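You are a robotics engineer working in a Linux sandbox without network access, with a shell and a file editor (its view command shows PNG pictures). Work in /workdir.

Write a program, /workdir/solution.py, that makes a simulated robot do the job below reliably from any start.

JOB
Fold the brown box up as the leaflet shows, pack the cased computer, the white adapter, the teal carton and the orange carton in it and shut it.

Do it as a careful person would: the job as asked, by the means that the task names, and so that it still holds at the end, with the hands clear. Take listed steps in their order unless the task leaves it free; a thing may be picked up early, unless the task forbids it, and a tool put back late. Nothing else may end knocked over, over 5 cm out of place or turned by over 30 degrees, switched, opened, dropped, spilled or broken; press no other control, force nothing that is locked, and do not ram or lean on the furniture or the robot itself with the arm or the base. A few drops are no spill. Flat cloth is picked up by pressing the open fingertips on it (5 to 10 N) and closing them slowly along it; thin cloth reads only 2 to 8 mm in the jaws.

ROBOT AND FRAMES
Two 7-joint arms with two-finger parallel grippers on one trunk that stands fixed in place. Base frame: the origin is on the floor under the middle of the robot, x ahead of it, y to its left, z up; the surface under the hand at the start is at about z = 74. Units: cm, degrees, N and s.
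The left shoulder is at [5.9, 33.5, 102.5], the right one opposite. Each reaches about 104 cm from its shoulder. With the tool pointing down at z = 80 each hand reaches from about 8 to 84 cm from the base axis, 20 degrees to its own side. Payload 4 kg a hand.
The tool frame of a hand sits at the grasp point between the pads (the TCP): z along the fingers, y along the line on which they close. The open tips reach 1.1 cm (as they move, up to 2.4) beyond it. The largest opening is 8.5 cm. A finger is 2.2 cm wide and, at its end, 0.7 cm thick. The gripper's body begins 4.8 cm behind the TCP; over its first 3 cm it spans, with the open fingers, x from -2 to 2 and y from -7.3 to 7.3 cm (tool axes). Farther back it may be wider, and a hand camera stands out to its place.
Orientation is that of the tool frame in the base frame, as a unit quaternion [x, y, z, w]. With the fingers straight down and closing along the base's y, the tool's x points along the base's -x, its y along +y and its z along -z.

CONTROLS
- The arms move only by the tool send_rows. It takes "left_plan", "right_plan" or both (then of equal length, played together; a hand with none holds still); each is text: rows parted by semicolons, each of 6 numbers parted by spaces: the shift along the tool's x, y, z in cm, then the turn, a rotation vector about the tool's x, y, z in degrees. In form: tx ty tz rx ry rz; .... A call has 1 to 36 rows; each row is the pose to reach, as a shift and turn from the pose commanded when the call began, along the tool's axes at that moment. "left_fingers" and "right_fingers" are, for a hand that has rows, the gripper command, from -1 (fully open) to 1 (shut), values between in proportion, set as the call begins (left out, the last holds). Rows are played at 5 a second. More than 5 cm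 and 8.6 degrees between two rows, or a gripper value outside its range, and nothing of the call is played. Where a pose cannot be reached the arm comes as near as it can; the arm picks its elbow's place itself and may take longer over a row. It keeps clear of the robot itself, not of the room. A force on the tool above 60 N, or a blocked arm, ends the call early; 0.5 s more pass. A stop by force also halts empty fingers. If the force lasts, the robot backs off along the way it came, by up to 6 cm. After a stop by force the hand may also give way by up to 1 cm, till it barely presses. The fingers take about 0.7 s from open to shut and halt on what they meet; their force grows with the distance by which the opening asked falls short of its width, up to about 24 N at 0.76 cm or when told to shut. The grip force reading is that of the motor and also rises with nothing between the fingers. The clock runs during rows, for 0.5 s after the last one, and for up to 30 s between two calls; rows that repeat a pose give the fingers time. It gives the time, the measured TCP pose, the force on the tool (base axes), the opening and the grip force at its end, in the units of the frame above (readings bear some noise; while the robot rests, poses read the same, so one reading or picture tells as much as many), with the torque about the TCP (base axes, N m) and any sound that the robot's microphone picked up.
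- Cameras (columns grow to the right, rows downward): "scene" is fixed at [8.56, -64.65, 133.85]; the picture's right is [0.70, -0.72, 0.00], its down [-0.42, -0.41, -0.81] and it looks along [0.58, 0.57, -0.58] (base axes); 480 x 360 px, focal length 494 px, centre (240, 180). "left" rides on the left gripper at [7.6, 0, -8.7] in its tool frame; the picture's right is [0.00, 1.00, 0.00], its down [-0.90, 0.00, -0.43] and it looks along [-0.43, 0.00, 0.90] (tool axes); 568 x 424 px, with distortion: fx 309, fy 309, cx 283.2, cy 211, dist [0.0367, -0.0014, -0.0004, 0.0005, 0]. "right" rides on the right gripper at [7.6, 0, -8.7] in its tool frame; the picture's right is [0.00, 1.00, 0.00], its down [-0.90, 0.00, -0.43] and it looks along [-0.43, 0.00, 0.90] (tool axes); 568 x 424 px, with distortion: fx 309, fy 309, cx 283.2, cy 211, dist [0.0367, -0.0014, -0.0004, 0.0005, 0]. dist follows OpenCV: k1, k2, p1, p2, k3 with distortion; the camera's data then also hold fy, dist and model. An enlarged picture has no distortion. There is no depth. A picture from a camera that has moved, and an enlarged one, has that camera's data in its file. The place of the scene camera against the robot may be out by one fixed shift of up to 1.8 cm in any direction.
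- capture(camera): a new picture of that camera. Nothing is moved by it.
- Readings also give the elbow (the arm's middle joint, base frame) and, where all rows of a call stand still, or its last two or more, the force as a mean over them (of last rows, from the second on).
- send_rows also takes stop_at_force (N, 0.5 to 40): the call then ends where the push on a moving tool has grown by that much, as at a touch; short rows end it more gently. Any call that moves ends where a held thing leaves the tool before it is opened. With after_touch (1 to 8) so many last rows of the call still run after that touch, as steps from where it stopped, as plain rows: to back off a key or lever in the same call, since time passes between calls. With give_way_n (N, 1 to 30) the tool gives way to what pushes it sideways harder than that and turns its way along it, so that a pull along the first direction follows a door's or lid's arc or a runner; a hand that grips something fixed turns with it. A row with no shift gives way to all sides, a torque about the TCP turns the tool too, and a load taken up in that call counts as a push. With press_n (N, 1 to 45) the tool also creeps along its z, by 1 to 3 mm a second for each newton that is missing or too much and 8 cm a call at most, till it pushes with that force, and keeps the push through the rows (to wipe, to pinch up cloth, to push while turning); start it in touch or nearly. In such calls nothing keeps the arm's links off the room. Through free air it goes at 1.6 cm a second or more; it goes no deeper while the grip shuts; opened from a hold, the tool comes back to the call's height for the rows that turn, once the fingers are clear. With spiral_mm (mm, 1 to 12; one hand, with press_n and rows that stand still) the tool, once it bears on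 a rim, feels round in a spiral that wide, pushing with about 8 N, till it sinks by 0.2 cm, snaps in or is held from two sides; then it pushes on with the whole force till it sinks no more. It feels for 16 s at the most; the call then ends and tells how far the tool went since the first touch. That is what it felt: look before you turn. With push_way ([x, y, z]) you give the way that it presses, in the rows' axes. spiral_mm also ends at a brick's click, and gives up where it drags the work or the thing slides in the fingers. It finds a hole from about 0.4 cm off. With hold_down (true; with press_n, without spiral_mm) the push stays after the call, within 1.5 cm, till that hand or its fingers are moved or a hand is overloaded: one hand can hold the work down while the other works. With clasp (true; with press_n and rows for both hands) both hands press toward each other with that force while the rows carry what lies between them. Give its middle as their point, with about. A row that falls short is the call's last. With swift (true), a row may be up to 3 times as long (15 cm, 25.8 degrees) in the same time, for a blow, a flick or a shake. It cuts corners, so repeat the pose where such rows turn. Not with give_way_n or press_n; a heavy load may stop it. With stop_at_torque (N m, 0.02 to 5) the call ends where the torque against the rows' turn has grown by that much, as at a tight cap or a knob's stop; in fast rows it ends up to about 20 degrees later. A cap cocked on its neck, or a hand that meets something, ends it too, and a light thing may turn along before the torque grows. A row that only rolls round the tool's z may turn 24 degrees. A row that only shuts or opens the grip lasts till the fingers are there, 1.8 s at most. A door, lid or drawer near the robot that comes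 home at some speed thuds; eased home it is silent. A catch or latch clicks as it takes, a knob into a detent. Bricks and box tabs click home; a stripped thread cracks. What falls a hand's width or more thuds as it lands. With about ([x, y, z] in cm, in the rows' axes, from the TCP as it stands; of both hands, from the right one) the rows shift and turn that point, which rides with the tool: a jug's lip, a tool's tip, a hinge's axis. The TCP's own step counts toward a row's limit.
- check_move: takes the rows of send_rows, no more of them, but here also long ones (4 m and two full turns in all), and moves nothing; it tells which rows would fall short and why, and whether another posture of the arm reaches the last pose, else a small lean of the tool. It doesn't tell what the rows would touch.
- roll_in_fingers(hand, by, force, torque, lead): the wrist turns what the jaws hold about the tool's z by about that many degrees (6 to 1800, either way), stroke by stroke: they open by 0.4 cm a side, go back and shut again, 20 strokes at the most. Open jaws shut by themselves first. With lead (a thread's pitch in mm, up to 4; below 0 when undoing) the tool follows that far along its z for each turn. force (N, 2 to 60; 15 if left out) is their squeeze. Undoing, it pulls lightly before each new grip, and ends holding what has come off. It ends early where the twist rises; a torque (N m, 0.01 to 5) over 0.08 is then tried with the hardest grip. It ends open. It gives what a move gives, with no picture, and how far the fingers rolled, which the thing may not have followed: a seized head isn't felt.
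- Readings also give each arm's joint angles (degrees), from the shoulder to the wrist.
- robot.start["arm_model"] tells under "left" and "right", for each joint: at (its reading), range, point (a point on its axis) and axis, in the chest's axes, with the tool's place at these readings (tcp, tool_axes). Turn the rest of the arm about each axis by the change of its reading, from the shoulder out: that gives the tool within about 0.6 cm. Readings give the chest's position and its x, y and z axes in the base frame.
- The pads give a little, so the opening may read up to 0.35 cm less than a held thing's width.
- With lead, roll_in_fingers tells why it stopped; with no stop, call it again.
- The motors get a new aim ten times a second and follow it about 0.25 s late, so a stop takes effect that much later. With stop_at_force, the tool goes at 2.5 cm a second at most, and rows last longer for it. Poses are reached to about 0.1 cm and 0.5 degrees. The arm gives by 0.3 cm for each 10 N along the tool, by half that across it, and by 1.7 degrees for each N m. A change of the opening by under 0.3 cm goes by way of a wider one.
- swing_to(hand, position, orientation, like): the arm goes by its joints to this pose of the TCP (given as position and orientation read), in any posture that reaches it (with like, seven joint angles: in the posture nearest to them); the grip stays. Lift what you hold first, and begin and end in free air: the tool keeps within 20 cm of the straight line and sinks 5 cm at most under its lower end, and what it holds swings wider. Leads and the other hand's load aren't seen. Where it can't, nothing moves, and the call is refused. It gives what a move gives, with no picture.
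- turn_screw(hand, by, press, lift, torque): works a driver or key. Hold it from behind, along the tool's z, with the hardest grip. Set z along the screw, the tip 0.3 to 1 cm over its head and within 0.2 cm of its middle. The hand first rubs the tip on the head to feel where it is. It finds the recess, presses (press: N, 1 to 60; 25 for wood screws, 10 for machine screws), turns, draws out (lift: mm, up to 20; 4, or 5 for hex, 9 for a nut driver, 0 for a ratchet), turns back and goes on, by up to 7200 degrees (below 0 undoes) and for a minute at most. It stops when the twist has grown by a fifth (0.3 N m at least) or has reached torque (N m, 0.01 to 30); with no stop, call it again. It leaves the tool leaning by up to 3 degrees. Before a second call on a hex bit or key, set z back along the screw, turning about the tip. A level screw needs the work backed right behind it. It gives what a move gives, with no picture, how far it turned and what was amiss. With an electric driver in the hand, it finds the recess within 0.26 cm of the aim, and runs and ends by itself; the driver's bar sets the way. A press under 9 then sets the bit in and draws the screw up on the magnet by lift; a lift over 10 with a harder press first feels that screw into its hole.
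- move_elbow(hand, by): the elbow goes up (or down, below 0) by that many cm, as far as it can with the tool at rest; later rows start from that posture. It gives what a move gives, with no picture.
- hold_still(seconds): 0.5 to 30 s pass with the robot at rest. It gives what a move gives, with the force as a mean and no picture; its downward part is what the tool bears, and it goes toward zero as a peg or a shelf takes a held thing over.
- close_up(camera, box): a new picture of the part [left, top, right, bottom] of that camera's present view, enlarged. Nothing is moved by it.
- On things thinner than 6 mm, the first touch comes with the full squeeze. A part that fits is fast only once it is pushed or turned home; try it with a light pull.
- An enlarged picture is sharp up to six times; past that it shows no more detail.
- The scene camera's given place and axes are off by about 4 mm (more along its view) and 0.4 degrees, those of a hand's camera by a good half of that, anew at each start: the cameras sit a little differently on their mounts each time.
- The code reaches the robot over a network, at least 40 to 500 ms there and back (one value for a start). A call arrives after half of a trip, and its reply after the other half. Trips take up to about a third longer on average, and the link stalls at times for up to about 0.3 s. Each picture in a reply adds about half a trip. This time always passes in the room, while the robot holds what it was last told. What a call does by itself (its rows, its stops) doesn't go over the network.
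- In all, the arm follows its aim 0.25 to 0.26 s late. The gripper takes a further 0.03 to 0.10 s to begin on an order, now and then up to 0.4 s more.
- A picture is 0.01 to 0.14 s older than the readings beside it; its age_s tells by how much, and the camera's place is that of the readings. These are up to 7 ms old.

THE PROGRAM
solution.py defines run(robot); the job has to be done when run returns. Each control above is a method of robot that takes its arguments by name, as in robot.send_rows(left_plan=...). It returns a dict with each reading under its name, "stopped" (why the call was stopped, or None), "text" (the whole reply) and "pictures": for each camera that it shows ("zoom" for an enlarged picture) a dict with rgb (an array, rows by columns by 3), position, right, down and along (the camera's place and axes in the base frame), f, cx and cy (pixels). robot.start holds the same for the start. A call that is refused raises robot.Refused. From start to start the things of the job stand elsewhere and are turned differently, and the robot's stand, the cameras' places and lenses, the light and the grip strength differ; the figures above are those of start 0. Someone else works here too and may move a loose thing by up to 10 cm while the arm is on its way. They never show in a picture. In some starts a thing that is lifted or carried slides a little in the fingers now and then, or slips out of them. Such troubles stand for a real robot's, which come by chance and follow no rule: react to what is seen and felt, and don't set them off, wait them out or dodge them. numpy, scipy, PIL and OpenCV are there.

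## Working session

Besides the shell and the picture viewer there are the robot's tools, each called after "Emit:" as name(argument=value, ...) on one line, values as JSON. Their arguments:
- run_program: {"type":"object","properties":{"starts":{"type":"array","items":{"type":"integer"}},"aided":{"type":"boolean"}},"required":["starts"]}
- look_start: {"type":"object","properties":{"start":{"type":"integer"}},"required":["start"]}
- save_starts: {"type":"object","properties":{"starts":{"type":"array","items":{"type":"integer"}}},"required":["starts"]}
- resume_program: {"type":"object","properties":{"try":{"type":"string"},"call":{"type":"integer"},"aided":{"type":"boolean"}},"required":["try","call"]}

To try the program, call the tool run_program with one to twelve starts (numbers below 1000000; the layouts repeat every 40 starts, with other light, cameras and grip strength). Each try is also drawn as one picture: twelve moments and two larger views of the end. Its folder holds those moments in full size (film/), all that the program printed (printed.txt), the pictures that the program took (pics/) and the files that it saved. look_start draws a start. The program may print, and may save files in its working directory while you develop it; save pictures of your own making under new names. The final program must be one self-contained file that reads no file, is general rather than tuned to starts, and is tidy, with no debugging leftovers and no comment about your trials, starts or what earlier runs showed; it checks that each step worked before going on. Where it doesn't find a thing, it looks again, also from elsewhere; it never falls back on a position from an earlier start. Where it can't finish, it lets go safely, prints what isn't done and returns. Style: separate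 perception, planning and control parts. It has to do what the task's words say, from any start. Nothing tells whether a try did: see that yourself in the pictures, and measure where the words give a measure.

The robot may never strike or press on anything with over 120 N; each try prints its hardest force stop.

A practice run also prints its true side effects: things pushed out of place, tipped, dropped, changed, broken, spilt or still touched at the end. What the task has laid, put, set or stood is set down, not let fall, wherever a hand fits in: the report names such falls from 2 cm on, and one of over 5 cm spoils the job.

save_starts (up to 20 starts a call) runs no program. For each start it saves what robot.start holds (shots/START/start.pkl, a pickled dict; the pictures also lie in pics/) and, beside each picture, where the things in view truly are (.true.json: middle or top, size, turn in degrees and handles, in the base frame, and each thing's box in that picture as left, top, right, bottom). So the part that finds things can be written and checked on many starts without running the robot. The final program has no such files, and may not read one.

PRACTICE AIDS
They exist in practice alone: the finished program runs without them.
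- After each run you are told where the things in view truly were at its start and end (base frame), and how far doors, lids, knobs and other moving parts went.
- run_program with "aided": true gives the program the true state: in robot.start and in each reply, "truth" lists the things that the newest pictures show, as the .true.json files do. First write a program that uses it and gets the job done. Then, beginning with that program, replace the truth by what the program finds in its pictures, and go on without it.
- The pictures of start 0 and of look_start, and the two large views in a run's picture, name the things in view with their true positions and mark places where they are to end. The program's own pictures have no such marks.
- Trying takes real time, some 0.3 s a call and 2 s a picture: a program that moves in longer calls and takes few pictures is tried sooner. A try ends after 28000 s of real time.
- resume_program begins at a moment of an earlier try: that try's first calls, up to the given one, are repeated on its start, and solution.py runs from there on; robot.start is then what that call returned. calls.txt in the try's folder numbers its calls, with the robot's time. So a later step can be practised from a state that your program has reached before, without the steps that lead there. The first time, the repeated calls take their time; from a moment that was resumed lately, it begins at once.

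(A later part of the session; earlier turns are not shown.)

```bash
cd /workdir && cat src/e_job.py
```

```text
# ======================================================================================
# The job, step by step
# ======================================================================================

class Flap:
    """A flap of the blank, as one pad of the open right or left hand works on it.

    Its places are (outward from the crease, up, along the crease), for the end of that pad.
    """

    def __init__(self, job, hand, crease, outward, length, axes):
        self.rig, self.box, self.hand = job.rig, job.box, hand
        self.crease, self.outward = np.array(crease, float), outward
        self.length, self.axes = length, axes

    def part(self):
        return pad_edge(self.axes, self.outward, OPEN)

    def at(self, out, up, along=0.0):
        point = self.crease + self.outward * out + UP * (up + dip(self.axes)) + np.cross(UP, self.outward) * along
        return self.box.pose(point, self.axes, self.part())

    def go(self, places, **options):
        """Move through these places; gives the force on the hand in the box frame."""
        self.rig.move(self.hand, [self.at(*place) for place in places], OPEN, **options)
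        return self.rig.force(self.hand) @ self.box.axes

    def pad_place(self):
        """How far outward from the crease the pad really is."""
        return (self.box.local(self.rig.point(self.hand, self.part())) - self.crease) @ self.outward

    def catch(self, force, curve, sink=0.1):
        """Press the pad on the cut edge and bend the flap up along `curve`. True if it came along."""
        edge, out = self.length, self.length - force / 15
        self.rig.approach(self.hand, [self.at(edge + 0.9, 3), self.at(edge + 0.9, 1.2)], OPEN)
        felt = self.go([(edge + 0.9, 0.6), (edge + 0.9, 0.2), (edge + 0.8, -sink), (edge + 0.5, -sink)], rest=0.4)
        for _ in range(3):
            if felt[2] > 2.5:
                break
            sink += 0.13
            felt = self.go([(edge + 0.5, -sink)], rest=0.4)
        felt = self.go([(edge + 0.1, -sink), ((edge + out) / 2, -sink), (out, -sink)], rest=0.4)
        for _ in range(4):
            push = felt @ self.outward - 0.5 * max(felt[2], 0)
            met = self.pad_place()
            if push > 0.85 * force or met < edge - 1.2:
                break
            out -= min((force - push) / 12, 0.8)
            felt = self.go([(out, -sink)], rest=0.4)
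        if push < 0.4 * force:       # the pad has come down on the card, or slid over its edge
            self.go([(out, 1.2)])
            self.crease += self.outward * 0.3
            return False
        self.crease += self.outward * np.clip(met + 0.1 - edge, -1.0, 0.6)
        return self.go([(place - 0.1 - (met - out), up) for place, up in curve]) @ self.outward > 2

    def bend_up(self, force):
        """Bend the flap up far enough that a finger gets under it."""
        edge = self.length
        curve = [(edge * cosd(a), edge * sind(a)) for a in range(3, 34, 3)]
        for _ in range(6):
            caught = self.catch(force, curve)
            self.go([curve[-1], (edge + 0.9, curve[-1][1])])
            if caught:
                return True
        return False

    def find_foot(self):
        """Feel where the crease of a flap that already stands up is."""
        self.rig.approach(self.hand, [self.at(self.length + 0.9, 0.3), self.at(2, 0.3)], OPEN)
        if not self.rig.move(self.hand, self.at(-2.5, 0.3), step=0.15, touch=7):
            self.crease += self.outward * (self.pad_place() - CARD / 2)

    def fold_over(self, angle, radius, dwell, along):
        """Hold the flap well past upright, for its crease to set; gives the force that it pushes back with."""
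        edge = self.length
        self.go([(edge + 0.9, 0.3), (edge + 0.5, 0.1)]
                + [(edge * cosd(a) - 0.45, max(0.1, edge * sind(a) - 1.0)) for a in (10, 20, 28, 36, 44, 52, 60)])
        over = [(*flap_arc(radius, a), along * min(1, (a - 60) / 40)) for a in [*range(70, angle, 10), angle]]
        push = self.go(over, rest=0.4)
        if np.linalg.norm(push) > 2:
            push = self.go(over[-1:], rest=dwell)
        self.go([(*flap_arc(radius + 0.2, a), along) for a in (125, 100)] + [(1, edge + 0.5, along), (1.5, 8, along)])
        return push

    def fold(self, flat, force, *over):
        """Fold a flap that lies flat, or once more one that stands; gives its push, as `fold_over` does."""
        self.go([(self.length + 0.9, 7)])
        if not flat:
            self.find_foot()
        elif not self.bend_up(force):
            return np.zeros(3)
        return self.fold_over(*over)


def patch(xs, ys, zs):
    return np.array([(x, y, z) for x in xs for y in ys for z in zs], float)


class Job:
    def __init__(self, robot):
        self.rig = Rig(robot)
        self.mat = None
        self.box = None
        self.shape = FLAT
        self.places = {}             # where each thing was last seen
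        self.carrier = None          # the hand that has a thing in it
        self.fallen = set()          # things that have slipped and not been set down since
        self.pin = None              # the point of the box that the left hand last held down

    # ---- looking ---------------------------------------------------------------------

    def overview(self, first=False):
        """Find the mat and the blank from high up; gives the views that show them."""
        rig = self.rig
        for x, y in ((42, -5), (50, -5), (44, 8), (48, -9)):
            poses = {hand: camera_at(ROOM, (x, y + offset, 52), hand_axes(0, 35, 180))
                     for hand, offset in (('left', 17), ('right', -17))}
            if first:
                for hand in HANDS:
                    rig.swing(hand, poses[hand])
            rig.play({hand: [poses[hand]] * 3 for hand in HANDS}, dict.fromkeys(HANDS, 0))
            views = [rig.look(hand) for hand in HANDS]
            self.mat = self.mat or find_mat(views)
            rough = search_box(views, FLAT)
            self.box = rough and fit_box(views, rough, FLAT)
            if self.mat and self.box:
                return views
        raise Trouble('the blank was not found')

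    def view_box(self, y, x=2, opening=0):
        """A view straight down from the right hand's camera, which stands over this point of the box."""
        self.rig.move('right', camera_at(self.box, (x, y, 31), hand_axes(180, 25, 0)), opening, rest=0.4)
        return self.rig.look('right')

    def measure(self, y, shape=None, opening=0):
        """Look where the box is now; gives the view. A box that is held down can't have gone far."""
        self.shape = shape or self.shape
        pin = self.pin if 'left' in self.rig.holding else None
        for x, further in ((2, 0), (6, 3), (-1, 1)):
            view = self.view_box(y + further, x, opening)
            box = fit_box([view], self.box, self.shape, pin) if pin else follow_box(view, self.box, self.shape)
            if box is None and pin is None:
                rough = search_box([view], self.shape, self.box)
                box = rough and fit_box([view], rough, self.shape)
            if box:
                self.box = box
                return view
        if pin is None:
            raise Trouble('the box was lost from sight')
        return view

    def measure_front(self):
        """Look where the tray is with the left hand's camera, from over the front wall."""
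        for x, y in ((2, -8), (5, -12), (-1, -10)):
            self.rig.move('left', camera_at(self.box, (x, y, 27), hand_axes(180, 25, 0)), OPEN, rest=0.4)
            box = follow_box(self.rig.look('left'), self.box, self.shape)
            if box:
                self.box = box
                return
        raise Trouble('the tray was lost from sight')

    def survey(self, items):
        """Find these things on the table with the left hand's camera; gives those not found."""
        mat, best = self.mat, dict.fromkeys(items, Sighting(None, 0.0))
        for x, y in ((4, 16), (13, 8), (-2, 24)):
            eye = (mat.near + x, max(mat.left - y, 0), 48)
            self.rig.move('left', camera_at(ROOM, eye, hand_axes(0, 35, 180)), OPEN, rest=0.4)
            view = self.rig.look('left')
            for item in items:
                if best[item].score < 0.58:
                    seen = find_item(view, item, (mat.near - 3, mat.far + 10),
                                     (self.box.origin[1] - 10, mat.left + 3))
                    best[item] = max(best[item], seen, key=lambda sighting: sighting.score)
            if min(sighting.score for sighting in best.values()) >= 0.58:
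                break
        self.rig.move('left', PARKED)
        self.rig.unwind('left')
        self.places.update({item: best[item].frame for item in items if best[item].score > 0.35})
        return [item for item in items if best[item].score <= 0.35]

    def find_near(self, view, item, point, radius, floor):
        seen = find_item(view, item, point[0] + np.array([-radius, radius]),
                         point[1] + np.array([-radius, radius]), floor)
        return seen.frame if seen.score > 0.45 else None

    def park(self, hand, box=None):
        """Take a hand out of the other one's way; the right one waits behind the tray."""
        here = self.rig.aim[hand]
        clear = raised(here, max(0, TABLE + 14 - here[0][2]))
        away = PARKED if hand == 'left' else camera_at(box or self.box, (2, 10, 35), hand_axes(180, 25, 0))
        if np.linalg.norm(away[0] - here[0]) > 1:
            self.rig.move(hand, [clear, away])
        self.rig.unwind(hand)

    # ---- the blank -------------------------------------------------------------------

    def drag(self, goal):
        """One stroke of dragging the blank toward `goal`, under a fingertip of each hand."""
        rig = self.rig
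        spots = {'left': (0, -14, CARD), 'right': (-7.5, 23, CARD)}
        axes = {'left': hand_axes(0, 20, 120), 'right': hand_axes(0, 18, 200)}

        def finger(hand, frame):
            return ROOM.pose(resting(frame.world(spots[hand]) - ROOM.origin, axes[hand]), axes[hand])

        rig.play({hand: [raised(finger(hand, self.box), 6)] for hand in HANDS}, dict.fromkeys(HANDS, 0))
        for hand in HANDS:
            rig.press(hand, finger(hand, self.box), 15)
        push = {hand: rig.aim[hand][0] - finger(hand, self.box)[0] for hand in HANDS}
        rig.play({hand: [(finger(hand, frame)[0] + push[hand], axes[hand]) for frame in drag_stroke(self.box, goal)]
                  for hand in HANDS})
        for hand in HANDS:
            rig.lift(hand, 6)

    def line_up(self):
        """Bring the blank to where it is folded."""
        self.overview(first=True)
        self.survey(ITEMS)
        goal = folding_place(self.mat, self.places)
        for stroke in range(10):
            self.drag(goal)
            views = self.overview()
            left = self.box.offset_to(goal)
            if max(np.hypot(*left[:2]) / 1.2, abs(left[2]) / 2.5) < max(1, stroke / 4):
                return self.calibrate(views)
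        raise Trouble('the blank could not be lined up')

    def calibrate(self, views):
        """Views of the flat blank from several sides tell how the cameras really sit on the hands."""
        views = views + [self.view_box(7, 4)]
        turned = leaned_to_reach(self.box, 'right', (4, 13, 18), hand_axes(90, 8, -90))
        self.rig.move('right', camera_at(self.box, (4, 21, 30), turned), rest=0.4)
        views.append(self.rig.look('right'))
        self.box = fit_box(views, self.box, FLAT, calibrate=True) or self.box

    def hold(self, x, y, force, toward=-90):
        """The left hand holds the box down at this point, leaning out of the right hand's way."""
        axes = leaned_to_reach(self.box, 'left', (x, y, CARD), hand_axes(toward, 32, toward))
        self.rig.move('left', self.box.pose((x, y, 10), axes), 0)
        self.rig.press('left', self.box.pose(resting((x, y, CARD), axes), axes), force)
        self.pin = (x, y, 0)

    def fold_sides(self):
        """Fold both side walls up, while the left hand holds the floor down."""
        self.hold(0, -1.5, 27)
        self.measure(9)
        for side in (1, -1):
            flat = True
            for _ in range(3):
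                axes = hand_axes(90, 5, 90 - 90 * side)
                self.rig.move('right', self.box.pose((11.5 * side, 6, 8), axes), OPEN)
                flap = Flap(self, 'right', (HALF_X * side, 0.5, 0), X * side, WALL, axes)
                push = flap.fold(flat, 12, 146, 3.0, 13, 3 * side)
                view = self.measure(9, SIDES_UP)
                flat = card_share(view, self.box, patch([13.3 * side], range(-6, 7), [CARD])) > 0.5
                if np.linalg.norm(push) > 2 and not flat:
                    break
            else:
                raise Trouble('a side would not stay up')
        self.rig.lift('left', 8)

    def fold_ear(self, side, end):
        box = self.box

        def at(angle, height=1.5, clear=0.0):
            (x, y), heading = ear_push(side, end, angle)
            axes = leaned_to_reach(box, 'right', (12 * side, 10 * end, 2), hand_axes(heading))
            return box.pose((x + side * clear, y, height + dip(axes)), axes)

        self.rig.approach('right', at(-15, 6.5, 1.1), 0)
        self.rig.move('right', [at(-15, 4, 1.1), at(-15, 1.5, 1.1)]
                      + [at(angle) for angle in (-15, *range(0, 91, 8), *np.linspace(105, 148, 5))], rest=3)
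        self.rig.move('right', [at(123), at(98, 4), at(98, 6.5)])

    def right_side_up(self, side):
        """Push a side upright again, as folding its ears has pulled it outward."""
        axes = leaned_to_reach(self.box, 'right', (12.5 * side, 3, 2.8), hand_axes(90))
        path = ([(13.4, 6.5)] * 2 + [(13.4, 2.8), (12, 2.8), (11, 2.8)] + [(10.1, 2.8)] * 5
                + [(11, 2.8), (12.5, 3), (12.5, 6.5)])
        self.rig.move('right', [self.box.pose((x * side, 3, z), axes) for x, z in path])

    def fold_ears(self):
        """Fold the ears at both ends of both sides inward."""
        self.hold(0, -14, 18)
        self.measure(3)
        for side in (-1, 1):
            ends = (1, -1)
            for _ in range(3):
                for end in ends:
                    self.fold_ear(side, end)
                self.right_side_up(side)
                view = self.measure(3)
                ends = [end for end in (1, -1) if card_share(view, self.box, patch(
                    [10.1 * side], np.linspace(9.5, 11, 6) * end, (2.2, 2.6, 3.0))) > 0.6]
                if not ends:
                    break
            else:
                raise Trouble('an ear would not stay in')
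        self.rig.lift('left', 8)

    def raise_front(self):
        """The left hand gets a finger under the front wall and stands it up against the ears."""
        rig, box = self.rig, self.box
        axes = hand_axes(90, 30, 90)
        rig.move('right', box.pose((0, 2, 10), axes), 0)
        rig.press('right', box.pose(resting((0, 2, CARD), axes), axes), 25)
< truncated lines 310-495 >
...se the back wall and the lid's flap; the left hand ends holding the lid flat."""
        rig = self.rig
        self.park('left')
        self.survey(ITEMS)
        self.move_tray(lid_place(self.mat, self.places))
        self.hold_tray()
        for _ in range(6):
            self.measure(12)
            if self.grip_lid_flap() and self.swing_back_wall():
                break
            rig.grip('right', 5)
            rig.move('right', [lid_chord(self.box, 24, 40, 40), lid_chord(self.box, 26, 40, 20)], OPEN)
        else:
            raise Trouble("the lid's flap could not be folded")
        rig.lift('left', 10)
        self.hold(0, 15, 27)
        rig.grip('right', 5)
        rig.lift('right', 8)

    def fold_wings(self):
        """Fold the lid's wings far enough that they stay inside the side walls.

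        A wing that was pressed right over pushes upward; one that pushes outward is folded again.
        """
        self.measure(17, FLAP_UP)
        for side, shape in ((-1, ONE_WING_UP), (1, WINGS_UP)):
            flat = True
            for attempt in range(4):
                axes = hand_axes(90, 5, 90 - 90 * side)
                self.rig.move('right', self.box.pose((11.5 * side, 22, 8), axes), OPEN)
                flap = Flap(self, 'right', (LID_HALF_X * side, 19.5, 0), X * side, WING, axes)
                push = flap.fold(flat, 15, 174, 2.4, 6, 2.8 * side)
                view = self.measure(17, shape)
                flat = card_share(view, self.box, patch([11.9 * side], range(16, 24), [CARD])) > 0.5
                if not flat and push[2] > 2 and (push @ flap.outward < 2.6 or attempt >= 2):
                    break
            else:
                raise Trouble('a wing would not stay up')

    def raise_lid(self):
        """Swing the lid up by its near wing, which keeps it straight, so that the back wall's crease sets."""
        rig = self.rig
        hinge, axes = np.array([0, HALF_Y, CARD / 2]), hand_axes(-90, 46, 90)

        def at(angle, back=0.0):
            swing = turn(X, angle)
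            point = np.array([LID_HALF_X - 0.1, 18.5, 1.2]) - axes[:, 2] * back
            return self.box.pose(hinge + swing @ (point - hinge), swing @ axes)

        for _ in range(3):
            rig.approach('right', [self.box.pose((7, 26, 12), hand_axes(180, 20, 90)), at(0, 7)], 5.5)
            rig.move('right', at(0), rest=0.2)
            if 0.1 < rig.grip('right', 0) < 0.7:
                break
            rig.move('right', [at(0), at(0, 7), self.box.pose((7, 26, 12), hand_axes(180, 20, 90))], 5.5)
            self.measure(17)
        else:
            raise Trouble("the lid's wing is not between the fingers")
        rig.lift('left', 10)
        self.hold_tray()
        angles = range(0, 89, 4)
        with suppress(FellShort):
            rig.move('right', [at(angle) for angle in angles])
        rig.move('right', rig.aim['right'], rest=5)
        top = min(angles, key=lambda angle: np.linalg.norm(at(angle)[0] - rig.aim['right'][0]))
        if top < 60 or rig.opening('right') < 0.1:
            raise Trouble('the lid did not come up')
        rig.move('right', [at(angle) for angle in np.linspace(top, top / 2, 8)])
        rig.grip('right', 3.5)
        rig.move('right', at(top / 2, 7))
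        rig.move('right', self.box.pose((17, 17, 20), hand_axes(-120, 10, 90)), 0)
        rig.lift('left', 10)
        rig.move('left', self.box.pose((0, -15, 14), hand_axes(180, 20, -60)))
        self.shape = LID_UP

    # ---- packing ---------------------------------------------------------------------

    def floor_under(self, item):
        return CARD if in_tray(self.box, self.places[item]) else 0.0

    def obstacles(self, item):
        others = [Obstacle(place, cuboid(other.size)) for other, place in self.places.items() if other != item]
        return others + tray_walls(self.box)

    def grasp_for(self, hand, item, for_tray):
        return best_grasp(hand, item, self.places[item], self.floor_under(item), self.obstacles(item),
                          self.mat, for_tray)

    def fit_for_tray(self, item):
        """Whether the right hand can take the thing, as it lies, straight into the tray."""
        grasp = self.grasp_for('right', item, True)
        return grasp is not None and grasp.cost < 20 and self.places[item].origin[1] < 12

    def fetching_hand(self, item):
        """The hand that gets at the thing more easily. The right one keeps out of the left one's corner."""
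        if self.floor_under(item):
            return 'right'
        grasps = {hand: self.grasp_for(hand, item, False)
                  for hand in (HANDS if self.places[item].origin[1] < 12 else ['left'])}
        return min(grasps, key=lambda hand: grasps[hand].cost if grasps[hand] else np.inf)

    def pick(self, hand, item, for_tray):
        """Look from just above the thing till two looks agree, then grip and lift it."""
        rig = self.rig
        height = 7.0
        for _ in range(8):
            grasp = self.grasp_for(hand, item, for_tray)
            if grasp is None or (for_tray and grasp.cost > 45):
                return None
            while gap_to(hand_balls(raised(grasp.pose, height), OPEN), self.obstacles(item)) < 0.3:
                height += 0.5
            far = np.linalg.norm((grasp.pose[0] - rig.aim[hand][0])[:2]) > 12
            rig.approach(hand, [raised(grasp.pose, 12)] * int(far) + [raised(grasp.pose, height)], OPEN)
            before = self.places[item]
            seen = self.find_near(rig.look(hand), item, before.origin, 12, self.floor_under(item))
            if seen is None:
                return None
            self.places[item] = seen
            change = before.offset_to(seen)
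            steady = np.hypot(*change[:2]) < 0.5 and abs(wrap(change[2], 180)) < 7
            if steady and height < 7:
                break
            height = 3.5 if np.hypot(*change[:2]) < 3 else 7.0
        else:
            return None
        pose = (grasp.pose[0] + (*change[:2], 0), turn(UP, wrap(change[2], 180)) @ grasp.pose[1])
        rig.move(hand, raised(pose, height), grasp.opening, rest=0.2)
        if rig.move(hand, pose, touch=7, rest=0.2) and abs(rig.grip(hand, 0) + 0.15 - grasp.width) < 0.8:
            self.carrier = hand
            return pose
        rig.grip(hand, grasp.opening)
        rig.lift(hand, 10)
        return None

    def set_down(self, hand, pose, carry):
        """Carry the thing over to `pose` and lower it till it stands. False if it met something else."""
        rig = self.rig
        here = rig.aim[hand]
        rig.move(hand, [raised(here, max(0, pose[0][2] + carry - here[0][2])), raised(pose, carry)],
                 rest=0.4, step=2.5, carrying=True)
        rig.trim(hand)
        width = rig.opening(hand)
        if width < 2:
            raise Slipped('the fingers are empty')
        touched = not rig.move(hand, raised(pose, -0.6), touch=4, carrying=True)
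        if touched and rig.pose(hand)[0][2] > pose[0][2] + 1.5:
            return False
        rig.grip(hand, min(OPEN, width + 0.9))
        self.carrier = None
        rig.lift(hand, 8)
        return True

    def set_aside(self, hand, item, pose):
        """Stand the thing, which was gripped at `pose`, on a spot that both hands reach."""
        floor = self.floor_under(item)
        target, place = handover_pose(hand, pose, self.places[item], floor, self.box, self.mat, self.obstacles(item))
        if not self.set_down(hand, target, 5.4 if floor or hand == 'right' else 4.0):
            raise Trouble(f'there is no room to stand the {item.name}')
        self.places[item] = place

    def into_tray(self, item):
        """One try at taking a thing from where it was last seen to its place in the tray."""
        if not self.fit_for_tray(item):
            hand = self.fetching_hand(item)
            self.park('left' if hand == 'right' else 'right')
            pose = self.pick(hand, item, False)
            if pose is None:
                return
            self.set_aside(hand, item, pose)
        self.park('left')
        pose = self.pick('right', item, True)
        if pose is None:
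            return
        spot = Frame(*self.box.world((*item.spot, 0))[:2], self.box.yaw)
        target = grasp_pose(spot, CARD, self.box.axes @ hand_axes(item.heading), item.size[item.across])
        near = self.floor_under(item) and misplacement(self.box, item, self.places[item]) < 1.5
        if self.set_down('right', target, 1.5 if near else 5.1):
            self.fallen.discard(item)
        else:
            self.set_aside('right', item, pose)

    def check_tray(self, items):
        """Look into the tray; gives those of the things that are not in their places."""
        self.park('right')
        view = self.measure(2, opening=OPEN)
        amiss = []
        for item in items:
            seen = self.find_near(view, item, self.box.origin, 9, CARD)
            if seen and in_tray(self.box, seen):
                self.places[item] = seen
            if not seen or misplacement(self.box, item, seen) > 1.0 or item in self.fallen:
                amiss.append(item)
        return amiss

    def pack(self):
        """Put the things in one by one, till a look into the tray shows each in its place."""
        self.move_tray(folding_place(self.mat, self.places))
        self.park('left')
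        waiting = self.check_tray(ITEMS)
        for _ in range(4 * len(ITEMS)):
            if not waiting:
                return
            item = waiting[0]
            loose = [thing for thing in waiting if thing not in self.places or not self.floor_under(thing)]
            self.park('right')
            if loose and item in self.survey(loose):
                raise Trouble(f'the {item.name} was not found')
            try:
                self.into_tray(item)
            except Slipped:
                self.rig.grip(self.carrier, OPEN)
                self.carrier = None
                self.fallen.add(item)
            self.park('left')
            waiting = self.check_tray(ITEMS)
        raise Trouble(f'the {waiting[0].name} could not be packed')

    # ---- shutting --------------------------------------------------------------------

    def tuck_lid(self):
        """The right hand brings the lid down while the left one bends its flap in behind the front wall."""
        rig, box = self.rig, self.box
        front = leaned_to_reach(box, 'left', (0, -7, 2), hand_axes(180, 25, -90), 0)
        stop = leaned_to_reach(box, 'left', (0, -7, 2), hand_axes(180, 45, -90), 0)

        def left(y, z, axes=front):
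            return box.pose((0, y, z), axes, tip_edge(axes, Y))

        rig.approach('left', [left(-10, 9, stop), left(-9, 6.5, stop)], 0)
        if not rig.move('left', left(-9, 3.3, stop), touch=6):
            rig.lift('left', 12)
            return False
        rig.move('left', left(-7.8, 3.3, stop), rest=0.2)
        rig.approach('right', [box.pose((8, 29, 9), hand_axes(180, 45, 90)), astride_hinge(box, 43, 23)], OPEN)
        rig.move('right', [astride_hinge(box, *place) for place in ((43, 0.5), (35, 0.3), (29, 0.2), (23, 0.2))],
                 step=1.5, rest=0.4)
        rig.approach('left', [left(-11, 4, stop), left(-11, 10), left(*tuck_point(23, 50, 1.2))])
        for lid, flap in ((23, 60), (23, 80), (23, 95), (23, 108), (23, 108), (19, 108), (15, 108), (12, 106)):
            for hand in HANDS:
                rig.trim(hand)
            rig.play({'left': [left(*tuck_point(lid, flap))] * 3, 'right': [astride_hinge(box, lid)]}, step=0.4)
        rig.move('right', astride_hinge(box, 8), step=0.2, rest=0.2)
        rig.move('left', [left(-7, 5.4), left(-8.5, 6), left(-10, 8)], step=0.6)
        rig.move('left', box.pose((0, -20, 16), front))
        rig.trim('right')
        home = rig.move('right', astride_hinge(box, 1), step=0.2, touch=12)
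        if home:
            rig.move('right', astride_hinge(box, -2), step=0.2, rest=5)
        rig.move('right', [astride_hinge(box, 6, 0.6), astride_hinge(box, 20, 4), astride_hinge(box, 30, 19)], step=2)
        return home

    def lid_is_down(self):
        """Seen from behind, a lid that has sprung up hides the mat beyond the front wall."""
        self.rig.move('right', [self.box.pose((4, 27, 16), hand_axes(150, 30, 90)),
                                camera_at(self.box, (0, 24, 26), hand_axes(90, 15, 90))], rest=3)
        view = self.rig.look('right')
        self.box = fit_box([view], self.box, SHUT) or self.box
        above = card_share(view, self.box, patch((-8, -7, -6, 6, 7, 8), [-6.4], (5.8, 6.1)))
        top = card_share(view, self.box, patch((-8, -7, -6, 6, 7, 8), range(-5, 6), [4.3]))
        return above < 0.3 and top > 0.6

    def shut(self):
        """Tuck the lid in, till it is seen to stay down."""
        self.move_tray(closing_place(self.mat))
        self.rig.move('right', [self.box.pose((17, 12, 21), hand_axes(180, 10, 90)),
                                self.box.pose((16, 27, 18), hand_axes(180, 35, 90))], 0)
        for _ in range(4):
            home = self.tuck_lid()
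            if self.lid_is_down() and home:
                return
            self.rig.move('right', self.box.pose((8, 29, 16), hand_axes(180, 35, 90)))
            self.measure_front()
        raise Trouble('the lid would not stay shut')

    def let_go(self):
        """Set down whatever is carried, release the box and take both hands up and away."""
        rig = self.rig

        def release(hand):
            rig.holding.discard(hand)
            rig.trim(hand)
            if hand == self.carrier:
                rig.move(hand, raised(rig.aim[hand], TABLE + 1 - rig.point(hand)[2]), touch=4)
            rig.grip(hand, min(OPEN, rig.opening(hand) + 1.5))

        def rise(hand):
            with suppress(FellShort):
                rig.lift(hand, 24)

        for action in (release, rise):
            for hand in ('right', 'left'):
                try:
                    action(hand)
                except Trouble as trouble:
                    print(f'The {hand} hand could not be taken clear: {trouble}')


def run(robot):
    job = Job(robot)
    steps = [('line up the blank', job.line_up), ('fold the sides', job.fold_sides),
             ('fold the ears', job.fold_ears), ('raise the front wall', job.raise_front),
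             ('lock the front wall', job.lock_front), ('fold the back wall and the flap', job.fold_back),
             ('fold the wings', job.fold_wings), ('raise the lid', job.raise_lid),
             ('pack the four things', job.pack), ('shut the lid', job.shut)]
    for index, (_, step) in enumerate(steps):
        try:
            step()
        except (Trouble, ValueError, cv2.error) as trouble:
            print(f'Stopped: {trouble}. Not done: {", ".join(name for name, _ in steps[index:])}.')
            break
    else:
        print('The box is folded, packed and shut.')
    job.let_go()
```

```bash
cd /workdir && sed -n 305,500p src/e_job.py
```

```text
        """The left hand gets a finger under the front wall and stands it up against the ears."""
        rig, box = self.rig, self.box
        axes = hand_axes(90, 30, 90)
        rig.move('right', box.pose((0, 2, 10), axes), 0)
        rig.press('right', box.pose(resting((0, 2, CARD), axes), axes), 25)
        for _ in range(3):
            flap = Flap(self, 'left', (0, -HALF_Y, 0), -Y, 8.8,
                        leaned_to_reach(box, 'left', (0, -9.5, 3.5), hand_axes(180, 5, -90), 0))
            flap.go([(9.7, 7)])
            flap.catch(9, [(8.78, 0.3), (8.75, 0.7), (8.65, 1.3), (8.45, 2), (8.15, 2.6), (7.75, 3.2),
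                           (7.2, 3.8), (6.5, 4.3)], sink=0)
            flap.go([(6.5, 4.3), (9.7, 4.3)])
            flap.axes = hand_axes(180, 27, -90)
            rig.approach('left', [flap.at(9.7, 3), flap.at(9.7, 2)])
            flap.go([(9.4, 0.3), (8.3, 0.3), (7.9, 1.2), (7.3, 2), (6.4, 2.4), (5.4, 1.5), (4.6, 0.5), (4.2, 0.5)],
                    step=0.6)
            arc = [flap_arc(*place) for place in ((3.9, 20), (3.7, 35), (3.5, 50), (3.4, 65), (3.3, 80), (3.3, 92))]
            held = flap.go(arc, step=0.5, rest=3)[1] < -1.5
            flap.go([(2, 3.6), (5, 4), (9, 6), (9, 10)])
            if held:
                return rig.lift('right', 8)
        raise Trouble('the front wall would not come up')

    def clamp_side(self):
        """The right hand holds the light tray in place by its near side."""
        axes = hand_axes(90, 25, 90)
        self.rig.approach('right', self.box.pose((10.1, -0.5, 7), axes), 3.5)
        self.rig.move('right', [self.box.pose((x, -0.5, 1.3), axes) for x in (10.1, HALF_X)])
        if not 0.1 < self.rig.grip('right', 0) < 0.7:
            raise Trouble('the side of the tray is not between the fingers')
        self.rig.holding.add('right')

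    def crease_front(self):
        """Press just beyond the top of the front wall till it lies on the ears, so that the crease there sets."""
        rig, box = self.rig, self.box
        axes = leaned_to_reach(box, 'left', (0, -4, 2), hand_axes(180), 0)

        def at(y, z):
            return box.pose((2, y, z + dip(axes)), axes)

        rig.approach('left', [at(-16, 11)] * 3 + [at(-16, 5)], 0)
        rig.move('left', [at(-11.5, 4.9), at(-9.5, 5.7), at(-8.2, 6.1)], step=1)
        rig.move('left', [at(-7.2, 6), at(-6.5, 5.6), at(-6.1, 5)], step=0.3)
        for y, z in ((-6.2, 4.2), (-6.3, 3.8), (-6.5, 3.4), (-6.9, 3.1)):
            rig.move('left', at(y, z), step=0.2, rest=0.6)
            if rig.point('left')[2] - TABLE - dip(axes) < 4.95:
                break
        rig.move('left', rig.aim['left'], rest=2)
        rig.move('left', [at(-6.4, 5.5), at(-9, 6.5), at(-13, 6.5)], step=1.5)

    def roll_front(self):
        """Take the inner wall by its end over the ears and down, without leaning on the ears."""
        box = self.box

        def at(y, z, lean):
            axes = leaned_to_reach(box, 'left', (0, -4, 2), hand_axes(180, lean, -90), 0)
            return box.pose((2, y, z + dip(axes)), axes, tip_edge(axes, -Y))

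        self.rig.approach('left', at(-13, 6.2, 45), 0)
        self.rig.move('left', [at(-9.3, 6.4, 45), at(-7.2, 6.6, 45)], step=1)
        for place in ((-5.5, 6.1, 40), (-4.8, 5.2, 35), (-4.9, 4.2, 28), (-5, 3, 20)):
            self.rig.move('left', at(*place), step=0.4)
        self.rig.move('left', at(-5.3, 1.9, 12), step=0.4, rest=2)
        self.rig.move('left', [at(-4.4, 3.5, 12), at(-4.6, 5.5, 20), at(-6, 8, 30), at(-13, 10, 45)])

    def pinch_front(self):
        """Stand the front wall up with one pad and squeeze the inner wall to it with the other.

        Toward the end the hand leans out, so that the inner pad lifts the tabs over the floor.
        """
        rig, box = self.rig, self.box

        def at(y, z, lean, opening):
            axes = leaned_to_reach(box, 'left', (0, -7, 2), hand_axes(180, lean, -90), 0)
            return box.pose((1, y, z + dip(axes)), axes, pad_edge(axes, -Y, max(opening, 1)))

        rig.approach('left', [at(-15, 9, 45, 4.5), at(-15, 2.6, 45, 4.5)], 4.5)
        rig.move('left', at(-7.55, 2.5, 45, 4.5), step=1)
        for opening, z, lean in ((4.5, 2.3, 29), (4.1, 2, 18), (3.6, 1.5, 9), (3.2, 0.7, 0), (2.4, 0.6, 0),
                                 (1.7, 0.6, 3), (1, 0.6, 8), (0, 0.6, 13)):
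            rig.move('left', at(-7.55, z, lean, opening), opening, rest=0.2)
        rig.move('left', rig.aim['left'], rest=1)
        rig.move('left', at(-7.55, 0.6, 0, 0), rest=2)
        for opening in (0.9, 1.25, 1.6, 3, 5.5):
            rig.grip('left', opening)
        rig.lift('left', 9)

    def seat_front(self):
        """Press on top of the doubled wall, which drives its tabs into the slots."""
        axes = leaned_to_reach(self.box, 'left', (0, -7, 4.4), hand_axes(180), 0)

        def at(z):
            return self.box.pose((0, -6.95, z + dip(axes)), axes)

        self.rig.approach('left', [at(9)] * 3 + [at(5.5)], 0)
        for z in (4.2, 3.8):
            self.rig.move('left', at(z), rest=0.4)
        seated = self.rig.force('left')[2] > 3 and self.rig.point('left')[2] - TABLE - dip(axes) < 4.8
        self.rig.move('left', [at(5), at(9)])
        return seated

    def front_stands(self):
        """Whether the front wall stays upright by itself, so that the mat shows right in front of it."""
        self.rig.move('left', self.box.pose((0, -24, 14), hand_axes(180, 20, -60)))
        view = self.measure(3, FRONT_UP)
        self.park('right')
        return colour_share(view, self.box, patch(range(-7, 8), (-10.5, -11), [0]), GREEN) > 0.4

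    def lock_front(self):
        """Fold the inner wall over the ears till its two tabs are in the floor's slots.

        They click as they go in; a wall that stands and feels seated three times over counts as well.
        """
        rig = self.rig
        self.measure(9, FRONT_UP)
        clicks, seated = rig.clicks, 0
        for attempt in range(7):
            self.clamp_side()
            if attempt == 0:
                self.crease_front()
            if attempt % 2 == 0 and not seated:
                self.roll_front()
            self.pinch_front()
            rig.holding.discard('right')
            rig.grip('right', 3)
            rig.lift('right', 8)
            seated = seated + 1 if self.front_stands() and self.seat_front() else 0
            if seated == 3 or (seated and rig.clicks >= clicks + 2):
                self.shape = TRAY_MADE
                return
        raise Trouble('the front wall would not lock')

    # ---- the back wall, the flap and the wings ---------------------------------------

    def move_tray(self, goal):
        """The left hand slides the tray to `goal` by its front wall."""
        rig = self.rig
        for _ in range(4):
            rightmost = min(self.box, goal, key=lambda frame: frame.origin[1])
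            self.park('right', rightmost)
            self.measure_front()
            box = self.box
            if np.hypot(*box.offset_to(goal)[:2]) < 2 and abs(box.offset_to(goal)[2]) < 4:
                return
            axes = leaned_to_reach(rightmost, 'left', (0, -7, 2), hand_axes(180), 0)

            def at(frame, z):
                return frame.pose((1, -7.05, z + dip(axes)), axes)

            rig.approach('left', [at(box, 12), at(box, 6)], 2.5)
            if rig.move('left', at(box, 2.4), touch=6) and 0.6 < rig.grip('left', 0.3) < 1.4:
                self.box = goal
                way = [box.moved(box.offset_to(goal) * share) for share in np.linspace(0, 1, 16)]
                rig.move('left', [at(frame, 2.4) for frame in way], rest=0.4)
            rig.grip('left', 2.5)
            rig.lift('left', 10)
        raise Trouble('the tray could not be moved')

    def hold_tray(self):
        self.hold(-3.6, 2, 24, toward=-105)

    def grip_lid_flap(self):
        """Lift the lid by its cut edge, slip a finger under it and shut the hand on the lid's flap."""
        rig, edge = self.rig, LID + FLAP
        flap = Flap(self, 'right', (0, HALF_Y + WALL, 0), Y, edge, hand_axes(180, 5, 90))
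        flap.go([(edge + 0.9, 7)])
        if not flap.catch(7.5, [((edge + a / 150) * cosd(a), edge * sind(a)) for a in range(2, 29, 2)], sink=0.05):
            return False
        under = ((0.35, 30, 12), (0.35, 32, 20), (0.35, 34, 28), (0.4, 36, 36), (0.5, 38, 44), (0.8, 41, 47))
        rig.move('right', [self.box.pose(flap.crease + (edge - depth) * np.array([0, cosd(a), sind(a)]),
                                         hand_axes(180, lean, 90), flap.part()) for depth, a, lean in under])
        rig.move('right', lid_chord(self.box, 18.3, 46, 40), 5, rest=0.2)
        return 0.1 < rig.grip('right', 0) < 0.7

    def swing_back_wall(self):
        """Pull back wall and lid straight, stand them up, and lay them down with the flap kept upright."""
        rig, box, to_flap = self.rig, self.box, WALL + LID
        for radius in np.arange(18.45, 20.5, 0.15):
            rig.move('right', lid_chord(box, radius, 46, 44), rest=0.4)
            if rig.force('right') @ box.axes @ (0, cosd(46), sind(46)) < -5:
                break
        else:
            return False
        rig.move('right', [lid_chord(box, radius, a, 90 - a) for a in range(50, 103, 4)], rest=1)
        grip = np.clip(radius - to_flap - 0.1, 0.5, 1.5)
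        rig.move('right', [raised(lid_chord(box, to_flap + 0.1, a, 0), grip)
                           for a in (*range(96, 29, -4), *range(28, 0, -3))])
        return 0.1 < rig.opening('right') < 0.7

    def fold_back(self):
        """Crease the back wall and the lid's flap; the left hand ends holding the lid flat."""
        rig = self.rig
        self.park('left')
        self.survey(ITEMS)
        self.move_tray(lid_place(self.mat, self.places))
        self.hold_tray()
```

```bash
cd /workdir && cat src/a_base.py src/c_plan.py
```

```text
"""Fold the brown box from its flat blank as the leaflet shows, pack four things into it and shut it.

Units are cm, degrees, N and s.  A pose is a pair (TCP position, 3 x 3 tool axes).
The box frame has its origin under the middle of the box's floor, with y toward the
lid, z up and x along the hinge of the lid (toward the robot, once the blank is lined up).
"""
import re
from collections import namedtuple
from contextlib import suppress

import cv2
import numpy as np
from scipy.optimize import least_squares
from scipy.spatial.transform import Rotation

# ======================================================================================
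# Geometry: the robot, the box and the things to pack
# ======================================================================================

X, Y, UP = np.eye(3)
TABLE = 74.0
HANDS = ('left', 'right')
SHOULDER = {'left': np.array([5.9, 33.5, 102.5]), 'right': np.array([5.9, -33.5, 102.5])}
POSTURE = {'left': [-8, 21, -27, 90, 10, 71, -21], 'right': [-6, 34, -43, 82, 23, 73, -39]}
REACH = 70.3                         # from the shoulder to the wrist, with some bend left
WRIST = np.array([0, 0, -31.07])     # this and the next two are in the tool frame
CAMERA = np.array([7.6, 0, -8.7])
TIP = np.array([0, 0, 2.33])         # the end of the shut fingers
OPEN = 8.5

CARD = 0.27                          # thickness of the card
HALF_X, HALF_Y = 9.65, 7.4           # from the middle of the floor to its creases
WALL = 4.11                          # height of the walls, crease to crease
LID, LID_HALF_X = 13.8, 9.2
WING, FLAP = 3.25, 3.27

# Colours are ranges of (light, red, blue); see `shades`.
BLACK = ((0.0, 0.25), (-0.18, 0.1), (-0.45, 0.08))
GREY = ((0.0, 0.75), (-0.06, 0.08), (-0.25, 0.04))
WHITE = ((0.6, 3.0), (-0.035, 0.05), (-0.04, 0.03))
TEAL = ((0.2, 1.5), (-0.5, -0.11), (-0.02, 0.1))
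ORANGE = ((0.7, 1.6), (0.1, 0.5), (-0.4, -0.055))
DARK_ORANGE = ((0.2, 0.75), (0.135, 0.6), (-0.5, -0.06))
BROWN = ((0.55, 1.6), (0.04, 0.115), (-0.13, -0.045))
GREEN = ((0.3, 1.4), (-0.13, -0.055), (-0.085, -0.02))

# spot: the thing's place in the box; across: the size that is gripped when it goes in;
# heading: where the hand's camera then points.
Item = namedtuple('Item', 'name size spot across heading colours')
ITEMS = (
    Item('cased computer', (8.4, 5.4, 2.7), (-3.6, 2.1), 1, 180, (BLACK, GREY)),
    Item('white adapter', (6.2, 4.0, 2.5), (4.7, 2.9), 1, 180, (WHITE,)),
    Item('teal carton', (7.4, 3.8, 2.4), (4.1, -2.7), 1, 180, (TEAL,)),
    Item('orange carton', (4.6, 4.0, 2.2), (-4.0, -3.2), 0, -90, (ORANGE, DARK_ORANGE)),
)


class Trouble(Exception):
    """A step did not work."""


def sind(angle):
    return np.sin(np.radians(angle))


def cosd(angle):
    return np.cos(np.radians(angle))


def wrap(angle, period=360):
    return (angle + period / 2) % period - period / 2


def bearing(vector):
    return np.degrees(np.arctan2(vector[1], vector[0]))


def level(heading):
    return np.array([cosd(heading), sind(heading), 0.0])


def turn(axis, angle):
    return Rotation.from_rotvec(np.asarray(axis, float) * np.radians(angle)).as_matrix()


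def tilt(lean, toward):
    """The turn that leans a hand's wrist over by `lean`, toward a heading."""
    return turn(np.cross(UP, level(toward)), lean)


def hand_axes(heading, lean=0, toward=0):
    """Tool axes with the fingers down and the camera on the side `heading`, then leaned."""
    x = level(heading)
    return tilt(lean, toward) @ np.stack([x, np.cross(x, UP), -UP], 1)


def blend(a, b, share):
    step = Rotation.from_matrix(a[1].T @ b[1]).as_rotvec() * share
    return a[0] + (b[0] - a[0]) * share, a[1] @ Rotation.from_rotvec(step).as_matrix()


def raised(pose, height):
    return pose[0] + UP * height, pose[1]


class Frame:
    """An upright frame that lies on the table."""

    def __init__(self, x, y, yaw):
        self.state = np.array([x, y, yaw], float)
        self.origin = np.array([x, y, TABLE])
        self.yaw = yaw
        self.axes = turn(UP, yaw)

    def world(self, points):
        return self.origin + np.asarray(points, float) @ self.axes.T

    def local(self, points):
        return (np.asarray(points, float) - self.origin) @ self.axes

    def pose(self, point, axes, part=TIP):
        """The pose that has the tool's point `part` at `point`; all given in this frame."""
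        axes = self.axes @ axes
        return self.world(point) - axes @ part, axes

    def offset_to(self, other):
        step = other.state - self.state
        return np.array([step[0], step[1], wrap(step[2])])

    def moved(self, step):
        return Frame(*(self.state + step))


def slab(outline, low=0.0, high=CARD):
    """The corners of a convex solid with upright sides."""
    return np.array([(x, y, z) for z in (low, high) for x, y in outline], float)


def block(half_x, y0, y1, low=0.0, high=CARD):
    return slab([(-half_x, y0), (half_x, y0), (half_x, y1), (-half_x, y1)], low, high)


def both_sides(solid):
    return [solid, solid * (-1, 1, 1)]


def cuboid(size):
    return block(size[0] / 2, -size[1] / 2, size[1] / 2, 0, size[2])


SIDES = (both_sides(slab([(9.65, -7.1), (13.77, -7.1), (13.77, 7.06), (9.65, 7.06)]))
         + both_sides(slab([(9.95, -7.1), (13.6, -7.1), (13.6, -10.4), (12.6, -12.45), (9.95, -12.45)]))
         + both_sides(slab([(9.95, 7.06), (13.55, 7.06), (13.55, 9.95), (12.6, 11.9), (9.95, 11.9)])))
FRONT = ([block(9.8, -11.51, -7.4), slab([(9.35, -11.51), (9.15, -16.2), (-9.15, -16.2), (-9.35, -11.51)])]
         + both_sides(slab([(3.6, -16.2), (7.1, -16.2), (7.1, -16.5), (3.6, -16.5)])))
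BACK = [block(9.8, 7.4, 11.51), block(9.3, 11.51, 25.31)]
WINGS = both_sides(slab([(9.3, 12.0), (10.4, 12.65), (11.5, 13.8), (12.2, 15.0), (12.5, 15.8),
                         (12.5, 23.4), (9.3, 24.62)]))
LID_FLAP = [slab([(8.7, 25.31), (7.57, 28.58), (-7.57, 28.58), (-8.7, 25.31)])]
FLOOR = [block(9.65, -7.4, 7.4)]
TRAY = [block(9.8, -7.55, 7.3, 0, 4.25)]

# What the box looks like at each stage: `solids` have edges in known places, while
# `unsure` are spaces somewhere within which sprung-back flaps may stand.
Shape = namedtuple('Shape', 'solids unsure')
LOOSE_SIDES = both_sides(slab([(5, -12.6), (12, -12.6), (12, 12), (5, 12)], 0, 4.3))
LOOSE_EARS = [block(9.8, 5, 9, 0, 4.3)]
LOOSE_WINGS = both_sides(slab([(8, 12), (10.5, 12), (10.5, 24.7), (8, 24.7)], 0, 3.5))
LOOSE_FLAP = [block(8.7, 25.3, 28.2, 0, 3.3)]
FLAT = Shape(FLOOR + SIDES + FRONT + BACK + WINGS + LID_FLAP, [])
SIDES_UP = Shape(FLOOR + FRONT + BACK + WINGS + LID_FLAP, LOOSE_SIDES)
FRONT_UP = Shape(BACK + WINGS + LID_FLAP, [block(11, -16.5, 9, 0, 4.3), block(9.8, -15, -5, 0, 9)])
TRAY_MADE = Shape(TRAY + BACK + WINGS + LID_FLAP, LOOSE_EARS)
FLAP_UP = Shape(TRAY + BACK + WINGS, LOOSE_EARS + LOOSE_FLAP)
ONE_WING_UP = Shape(TRAY + BACK + WINGS[:1], LOOSE_EARS + LOOSE_FLAP + LOOSE_WINGS[1:])
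WINGS_UP = Shape(TRAY + BACK, LOOSE_EARS + LOOSE_FLAP + LOOSE_WINGS)
LID_UP = Shape(TRAY, [block(10.3, 5, 27, 0, 9)])
SHUT = Shape([block(9.8, -7.55, 7.55, 0, 4.3)], [])


# ======================================================================================
# Planning
# ======================================================================================

ROOM = Frame(0, 0, 0)
PARKED = ROOM.pose((54, 34, 26), hand_axes(0, 20, 180))      # for the left hand
Grasp = namedtuple('Grasp', 'cost pose width opening')
Obstacle = namedtuple('Obstacle', 'frame corners')


def finger_length(opening):
    """How far the fingertips reach beyond the TCP; they swing forward as they close."""
    return 1.1 + 0.89 * (np.sqrt(5.7 ** 2 - (opening / 2 - 0.5) ** 2) - np.sqrt(5.7 ** 2 - 3.75 ** 2))


def pad_edge(axes, way, opening):
    """The middle of the end of the gripping pad that lies toward `way` (tool frame)."""
    return np.array([0, np.sign(axes[:, 1] @ way) * opening / 2, finger_length(opening)])


def tip_edge(axes, way):
    """The outer edge of the shut fingertips that lies toward `way` (tool frame)."""
    return TIP + Y * np.sign(axes[:, 1] @ way) * 0.65


def dip(axes):
    """How far a corner of a leaning fingertip is below the middle of its end."""
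    return 1.1 * abs(axes[2, 0])


def resting(point, axes):
    """Where the middle of the shut fingertips is when their lowest corner is as high as `point`."""
    return np.asarray(point, float) + UP * (dip(axes) + 0.65 * abs(axes[2, 1]))


def camera_at(frame, eye, axes):
    return frame.pose(eye, axes, CAMERA)


def stretch(hand, pose):
    return np.linalg.norm(pose[0] + pose[1] @ WRIST - SHOULDER[hand])


def reaches(hand, pose, reach=REACH):
    return stretch(hand, pose) < reach


def within_reach(hand, pose):
    """The pose; if it is just too far, then leaned a little about the fingertips, toward the shoulder."""
    tip = pose[0] + pose[1] @ TIP
    axis = np.cross(SHOULDER[hand] - tip, pose[1][:, 2])
    for lean in np.arange(0, 8, 0.25):
        axes = turn(axis / np.linalg.norm(axis), lean) @ pose[1]
        if reaches(hand, (tip - axes @ TIP, axes), REACH + 0.2):
            break
    return tip - axes @ TIP, axes


def leaned_to_reach(box, hand, point, axes, toward=None):
    """The axes, leaned (toward the shoulder, unless told) just enough to get the tips to `point`."""
    if toward is None:
        toward = bearing(box.local(SHOULDER[hand]) - point)
    for lean in range(50):
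        if reaches(hand, box.pose(point, tilt(lean, toward) @ axes)):
            return tilt(lean, toward) @ axes
    raise Trouble(f'the box is out of reach of the {hand} hand')


def hand_balls(pose, opening):
    """Centres and radii of balls that fill the hand, its camera and the wrist."""
    end, half = finger_length(opening), opening / 2
    side = [(0, half + 0.2, end - 1, 1.15), (0, half + 0.4, end - 3, 1.3), (0, 0.8 * half + 1.4, end - 5, 2),
            (0, 0.5 * half + 2.8, end - 7, 2.2), (0, 4.2 + 0.2 * half, -6.4, 2.2), (6, 2.5, -16, 2.8)]
    middle = [(0, 0, -7, 3.9), (0, 0, -10, 4.2), (7.6, 0, -9.6, 3.2)]
    middle += [(0, 0, z, 4.7) for z in (-14, -18, -22, -26.5, -31)]
    balls = np.concatenate([side, np.multiply(side, (1, -1, 1, 1)), middle])
    return balls[:, :3] @ pose[1].T + pose[0], balls[:, 3]


def gap_between(balls, others):
    return (np.linalg.norm(balls[0][:, None] - others[0], axis=2) - balls[1][:, None] - others[1]).min()


def gap_to(balls, obstacles):
    gaps = [10.0]
    for frame, corners in obstacles:
        centres = frame.local(balls[0])
        nearest = np.clip(centres, corners.min(0), corners.max(0))
        gaps.append((np.linalg.norm(centres - nearest, axis=1) - balls[1]).min())
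    return min(gaps)


def gap_to_leaflet(balls, mat):
    """The leaflet leans back from about the far edge of the mat; the fingers don't count."""
    centres, radii = balls
    gaps = (mat.far - 2 - centres[:, 0]) * cosd(25) + (centres[:, 2] - TABLE) * sind(25) - radii
    return gaps[radii >= 2].min()


def tray_walls(box):
    walls = both_sides(slab([(9.5, -7.55), (9.8, 7.3)], 0, 4.3))
    walls += [block(9.8, -7.55, -6.55, 0, 4.4), block(9.8, 6.8, 7.3, 0, 4.1)]
    return [Obstacle(box, wall) for wall in walls]


def working_distance(mat):
    """How far from the robot the box is worked on.

    Its near flaps lie well on the mat or well over the table's edge, lest a finger take an
    edge of those for that of the card.
    """
    return mat.near + (5.5 if mat.near > 42 else 15)


def folding_place(mat, places):
    """Where the tray is folded and packed: square to the robot, within reach and clear of the things."""
    edge = min([place.world(cuboid(item.size))[:, 1].min() for item, place in places.items()] + [mat.left])
    return Frame(working_distance(mat), np.clip(edge - 20.5, -29.0, max(-20.0, mat.right + 27)), 180)


def closing_place(mat):
    """Where the lid is shut: in the middle, so that both hands get at both ends of the box."""
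    return Frame(working_distance(mat), np.interp(working_distance(mat), (50, 58), (-8, -5)), 180)


def lid_place(mat, places):
    """Where the lid's parts are folded: as near the middle as the things that lie there allow."""
    x, y, yaw = closing_place(mat).state
    for item, place in places.items():
        corners = place.world(cuboid(item.size))
        if np.abs(corners[:, 0] - x).min() < HALF_X + 2:
            y = min(y, corners[:, 1].min() - HALF_Y - 3)
    return Frame(x, max(y, -18), yaw)


def drag_stroke(box, goal):
    """Frames for one stroke of dragging. The card lags behind the fingers, so a stroke overshoots."""
    step = box.offset_to(goal)
    size = max(np.hypot(*step[:2]), abs(step[2]) / 2.8, 0.5)
    share = min(1.06 + 0.35 / size, 12 / size)
    times = [*np.linspace(0, 1, 2 + int(share * size / 0.7)), 1, 1]
    return [box.moved(share * step * (t, t, t ** 1.5)) for t in times]


def grasp_pose(place, floor, axes, width):
    """The pose that grips a thing standing at `place`; `axes` are given in the room."""
    return place.origin + UP * (floor + 1.5) - axes[:, 2] * (finger_length(width) - 0.6), axes


def best_grasp(hand, item, place, floor, obstacles, mat, for_tray):
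    """The least awkward grasp. One that is to go into the tray is upright and across a set way."""
    outward = bearing(place.origin - SHOULDER[hand])
    ways = [item.across] if for_tray else [way for way in (0, 1) if item.size[way] < 7]
    leans = [(0, 0)] if for_tray else [(a, b) for a in range(-40, 41, 4) for b in range(-10, 11, 5)]
    found = []
    for way in ways:
        width = item.size[way]
        upright = hand_axes(outward + wrap(place.yaw + 90 * (1 - way) - outward, 180))
        for pitch, roll in leans:
            pose = grasp_pose(place, floor, upright @ turn(Y, pitch) @ turn(X, roll), width)
            if not (reaches(hand, pose) and reaches(hand, raised(pose, 7))):
                continue
            for play in (2.6, 1.6, 1.0):
                opening = min(OPEN, width + play)
                balls = hand_balls(pose, opening)
                cost = (abs(pitch) + 4 * abs(roll) + width + 4 * (2.6 - play)
                        + 80 * max(0, 0.1 - gap_to(balls, obstacles)) + 6 * max(0, 1 - gap_to_leaflet(balls, mat)))
                found.append(Grasp(cost, pose, width, opening))
    return min(found, key=lambda grasp: grasp.cost, default=None)


def handover_pose(hand, pose, place, floor, box, mat, obstacles):
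    """The pose that stands a thing, gripped at `pose`, on a free spot in front of the tray; and that spot."""
    def pose_at(spot):
        return pose[0] + spot - place.origin - UP * floor, pose[1]

    def merit(spot):
        room = min(6.3, gap_to((spot[None], np.zeros(1)), obstacles), 5 + (spot[0] - mat.near) / 5)
        return room - 0.3 * max(0, stretch(hand, raised(pose_at(spot), 4)) - REACH)

    spot = max((box.world((x, y, 0)) for x in (2, -2, 4, -6) for y in (-14, -16)), key=merit)
    return pose_at(spot), Frame(*spot[:2], place.yaw)


def in_tray(box, place):
    return np.all(np.abs(box.local(place.origin)[:2]) < (HALF_X, HALF_Y))


def misplacement(box, item, place):
    """How far the corners of a thing are from where they belong in the tray."""
    shift = np.abs(box.local(place.origin)[:2] - item.spot).max()
    period = 180 if item.size[0] - item.size[1] > 1 else 90
    return shift + item.size[0] / 2 * sind(abs(wrap(place.yaw - box.yaw, period)))


def flap_arc(radius, angle):
    """A point on the outer face of a flap that stands at `angle`: (outward from its crease, up)."""
    half = CARD / 2
    return radius * cosd(angle) + half * sind(angle), half + radius * sind(angle) - half * cosd(angle)


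def ear_push(side, end, angle):
    """The place (x, y) and heading of the shut fingertips that fold an ear in by `angle`.

    At first they turn with the ear, to meet it with their straight flank. Their tapered back
    would push high up, tip the side inward and so jam the ear on the floor.
    """
    stand = 80                                            # a folded side springs back to this
    up_side = np.array([side * cosd(stand), 0, sind(stand)])
    inward = np.array([-side * sind(stand), 0, cosd(stand)])
    along = cosd(angle) * end * Y + sind(angle) * inward
    normal = sind(angle) * end * Y - cosd(angle) * inward
    twist = np.clip(angle - 8, 0, 60)
    half_fingers = 1.1 * abs(cosd(angle - twist)) + 0.9 * abs(sind(angle - twist))
    point = np.array([HALF_X * side, 7.1 * end, 0]) + 2.6 * up_side + 3.3 * along
    return (point + normal * (CARD / 2 + half_fingers))[:2], 180 + side * end * twist


def lid_chord(box, radius, angle, lean):
    """The pose with the fingertips on the line along which back wall and lid stand at `angle`."""
    return box.pose((0, HALF_Y + radius * cosd(angle), CARD / 2 + radius * sind(angle)), hand_axes(180, lean, 90))


def tuck_point(lid, flap, standoff=0.0):
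    """A point (y, z) on the outer face of the lid's flap; the lid is open by `lid` degrees."""
    hang, out = flap - lid, CARD / 2 + standoff
    return (HALF_Y - LID * cosd(lid) - 2 * cosd(hang) - out * sind(hang),
            CARD / 2 + WALL + LID * sind(lid) - 2 * sind(hang) + out * cosd(hang))


def astride_hinge(box, lid, back=0.0):
    """The open hand with one pad behind the back wall and the other on the lid, open by `lid` degrees."""
    axes = hand_axes(180, lid + 7, 90)
    return box.pose((0, HALF_Y + CARD / 2 + back, 3.3), axes, pad_edge(axes, Y, OPEN))
```

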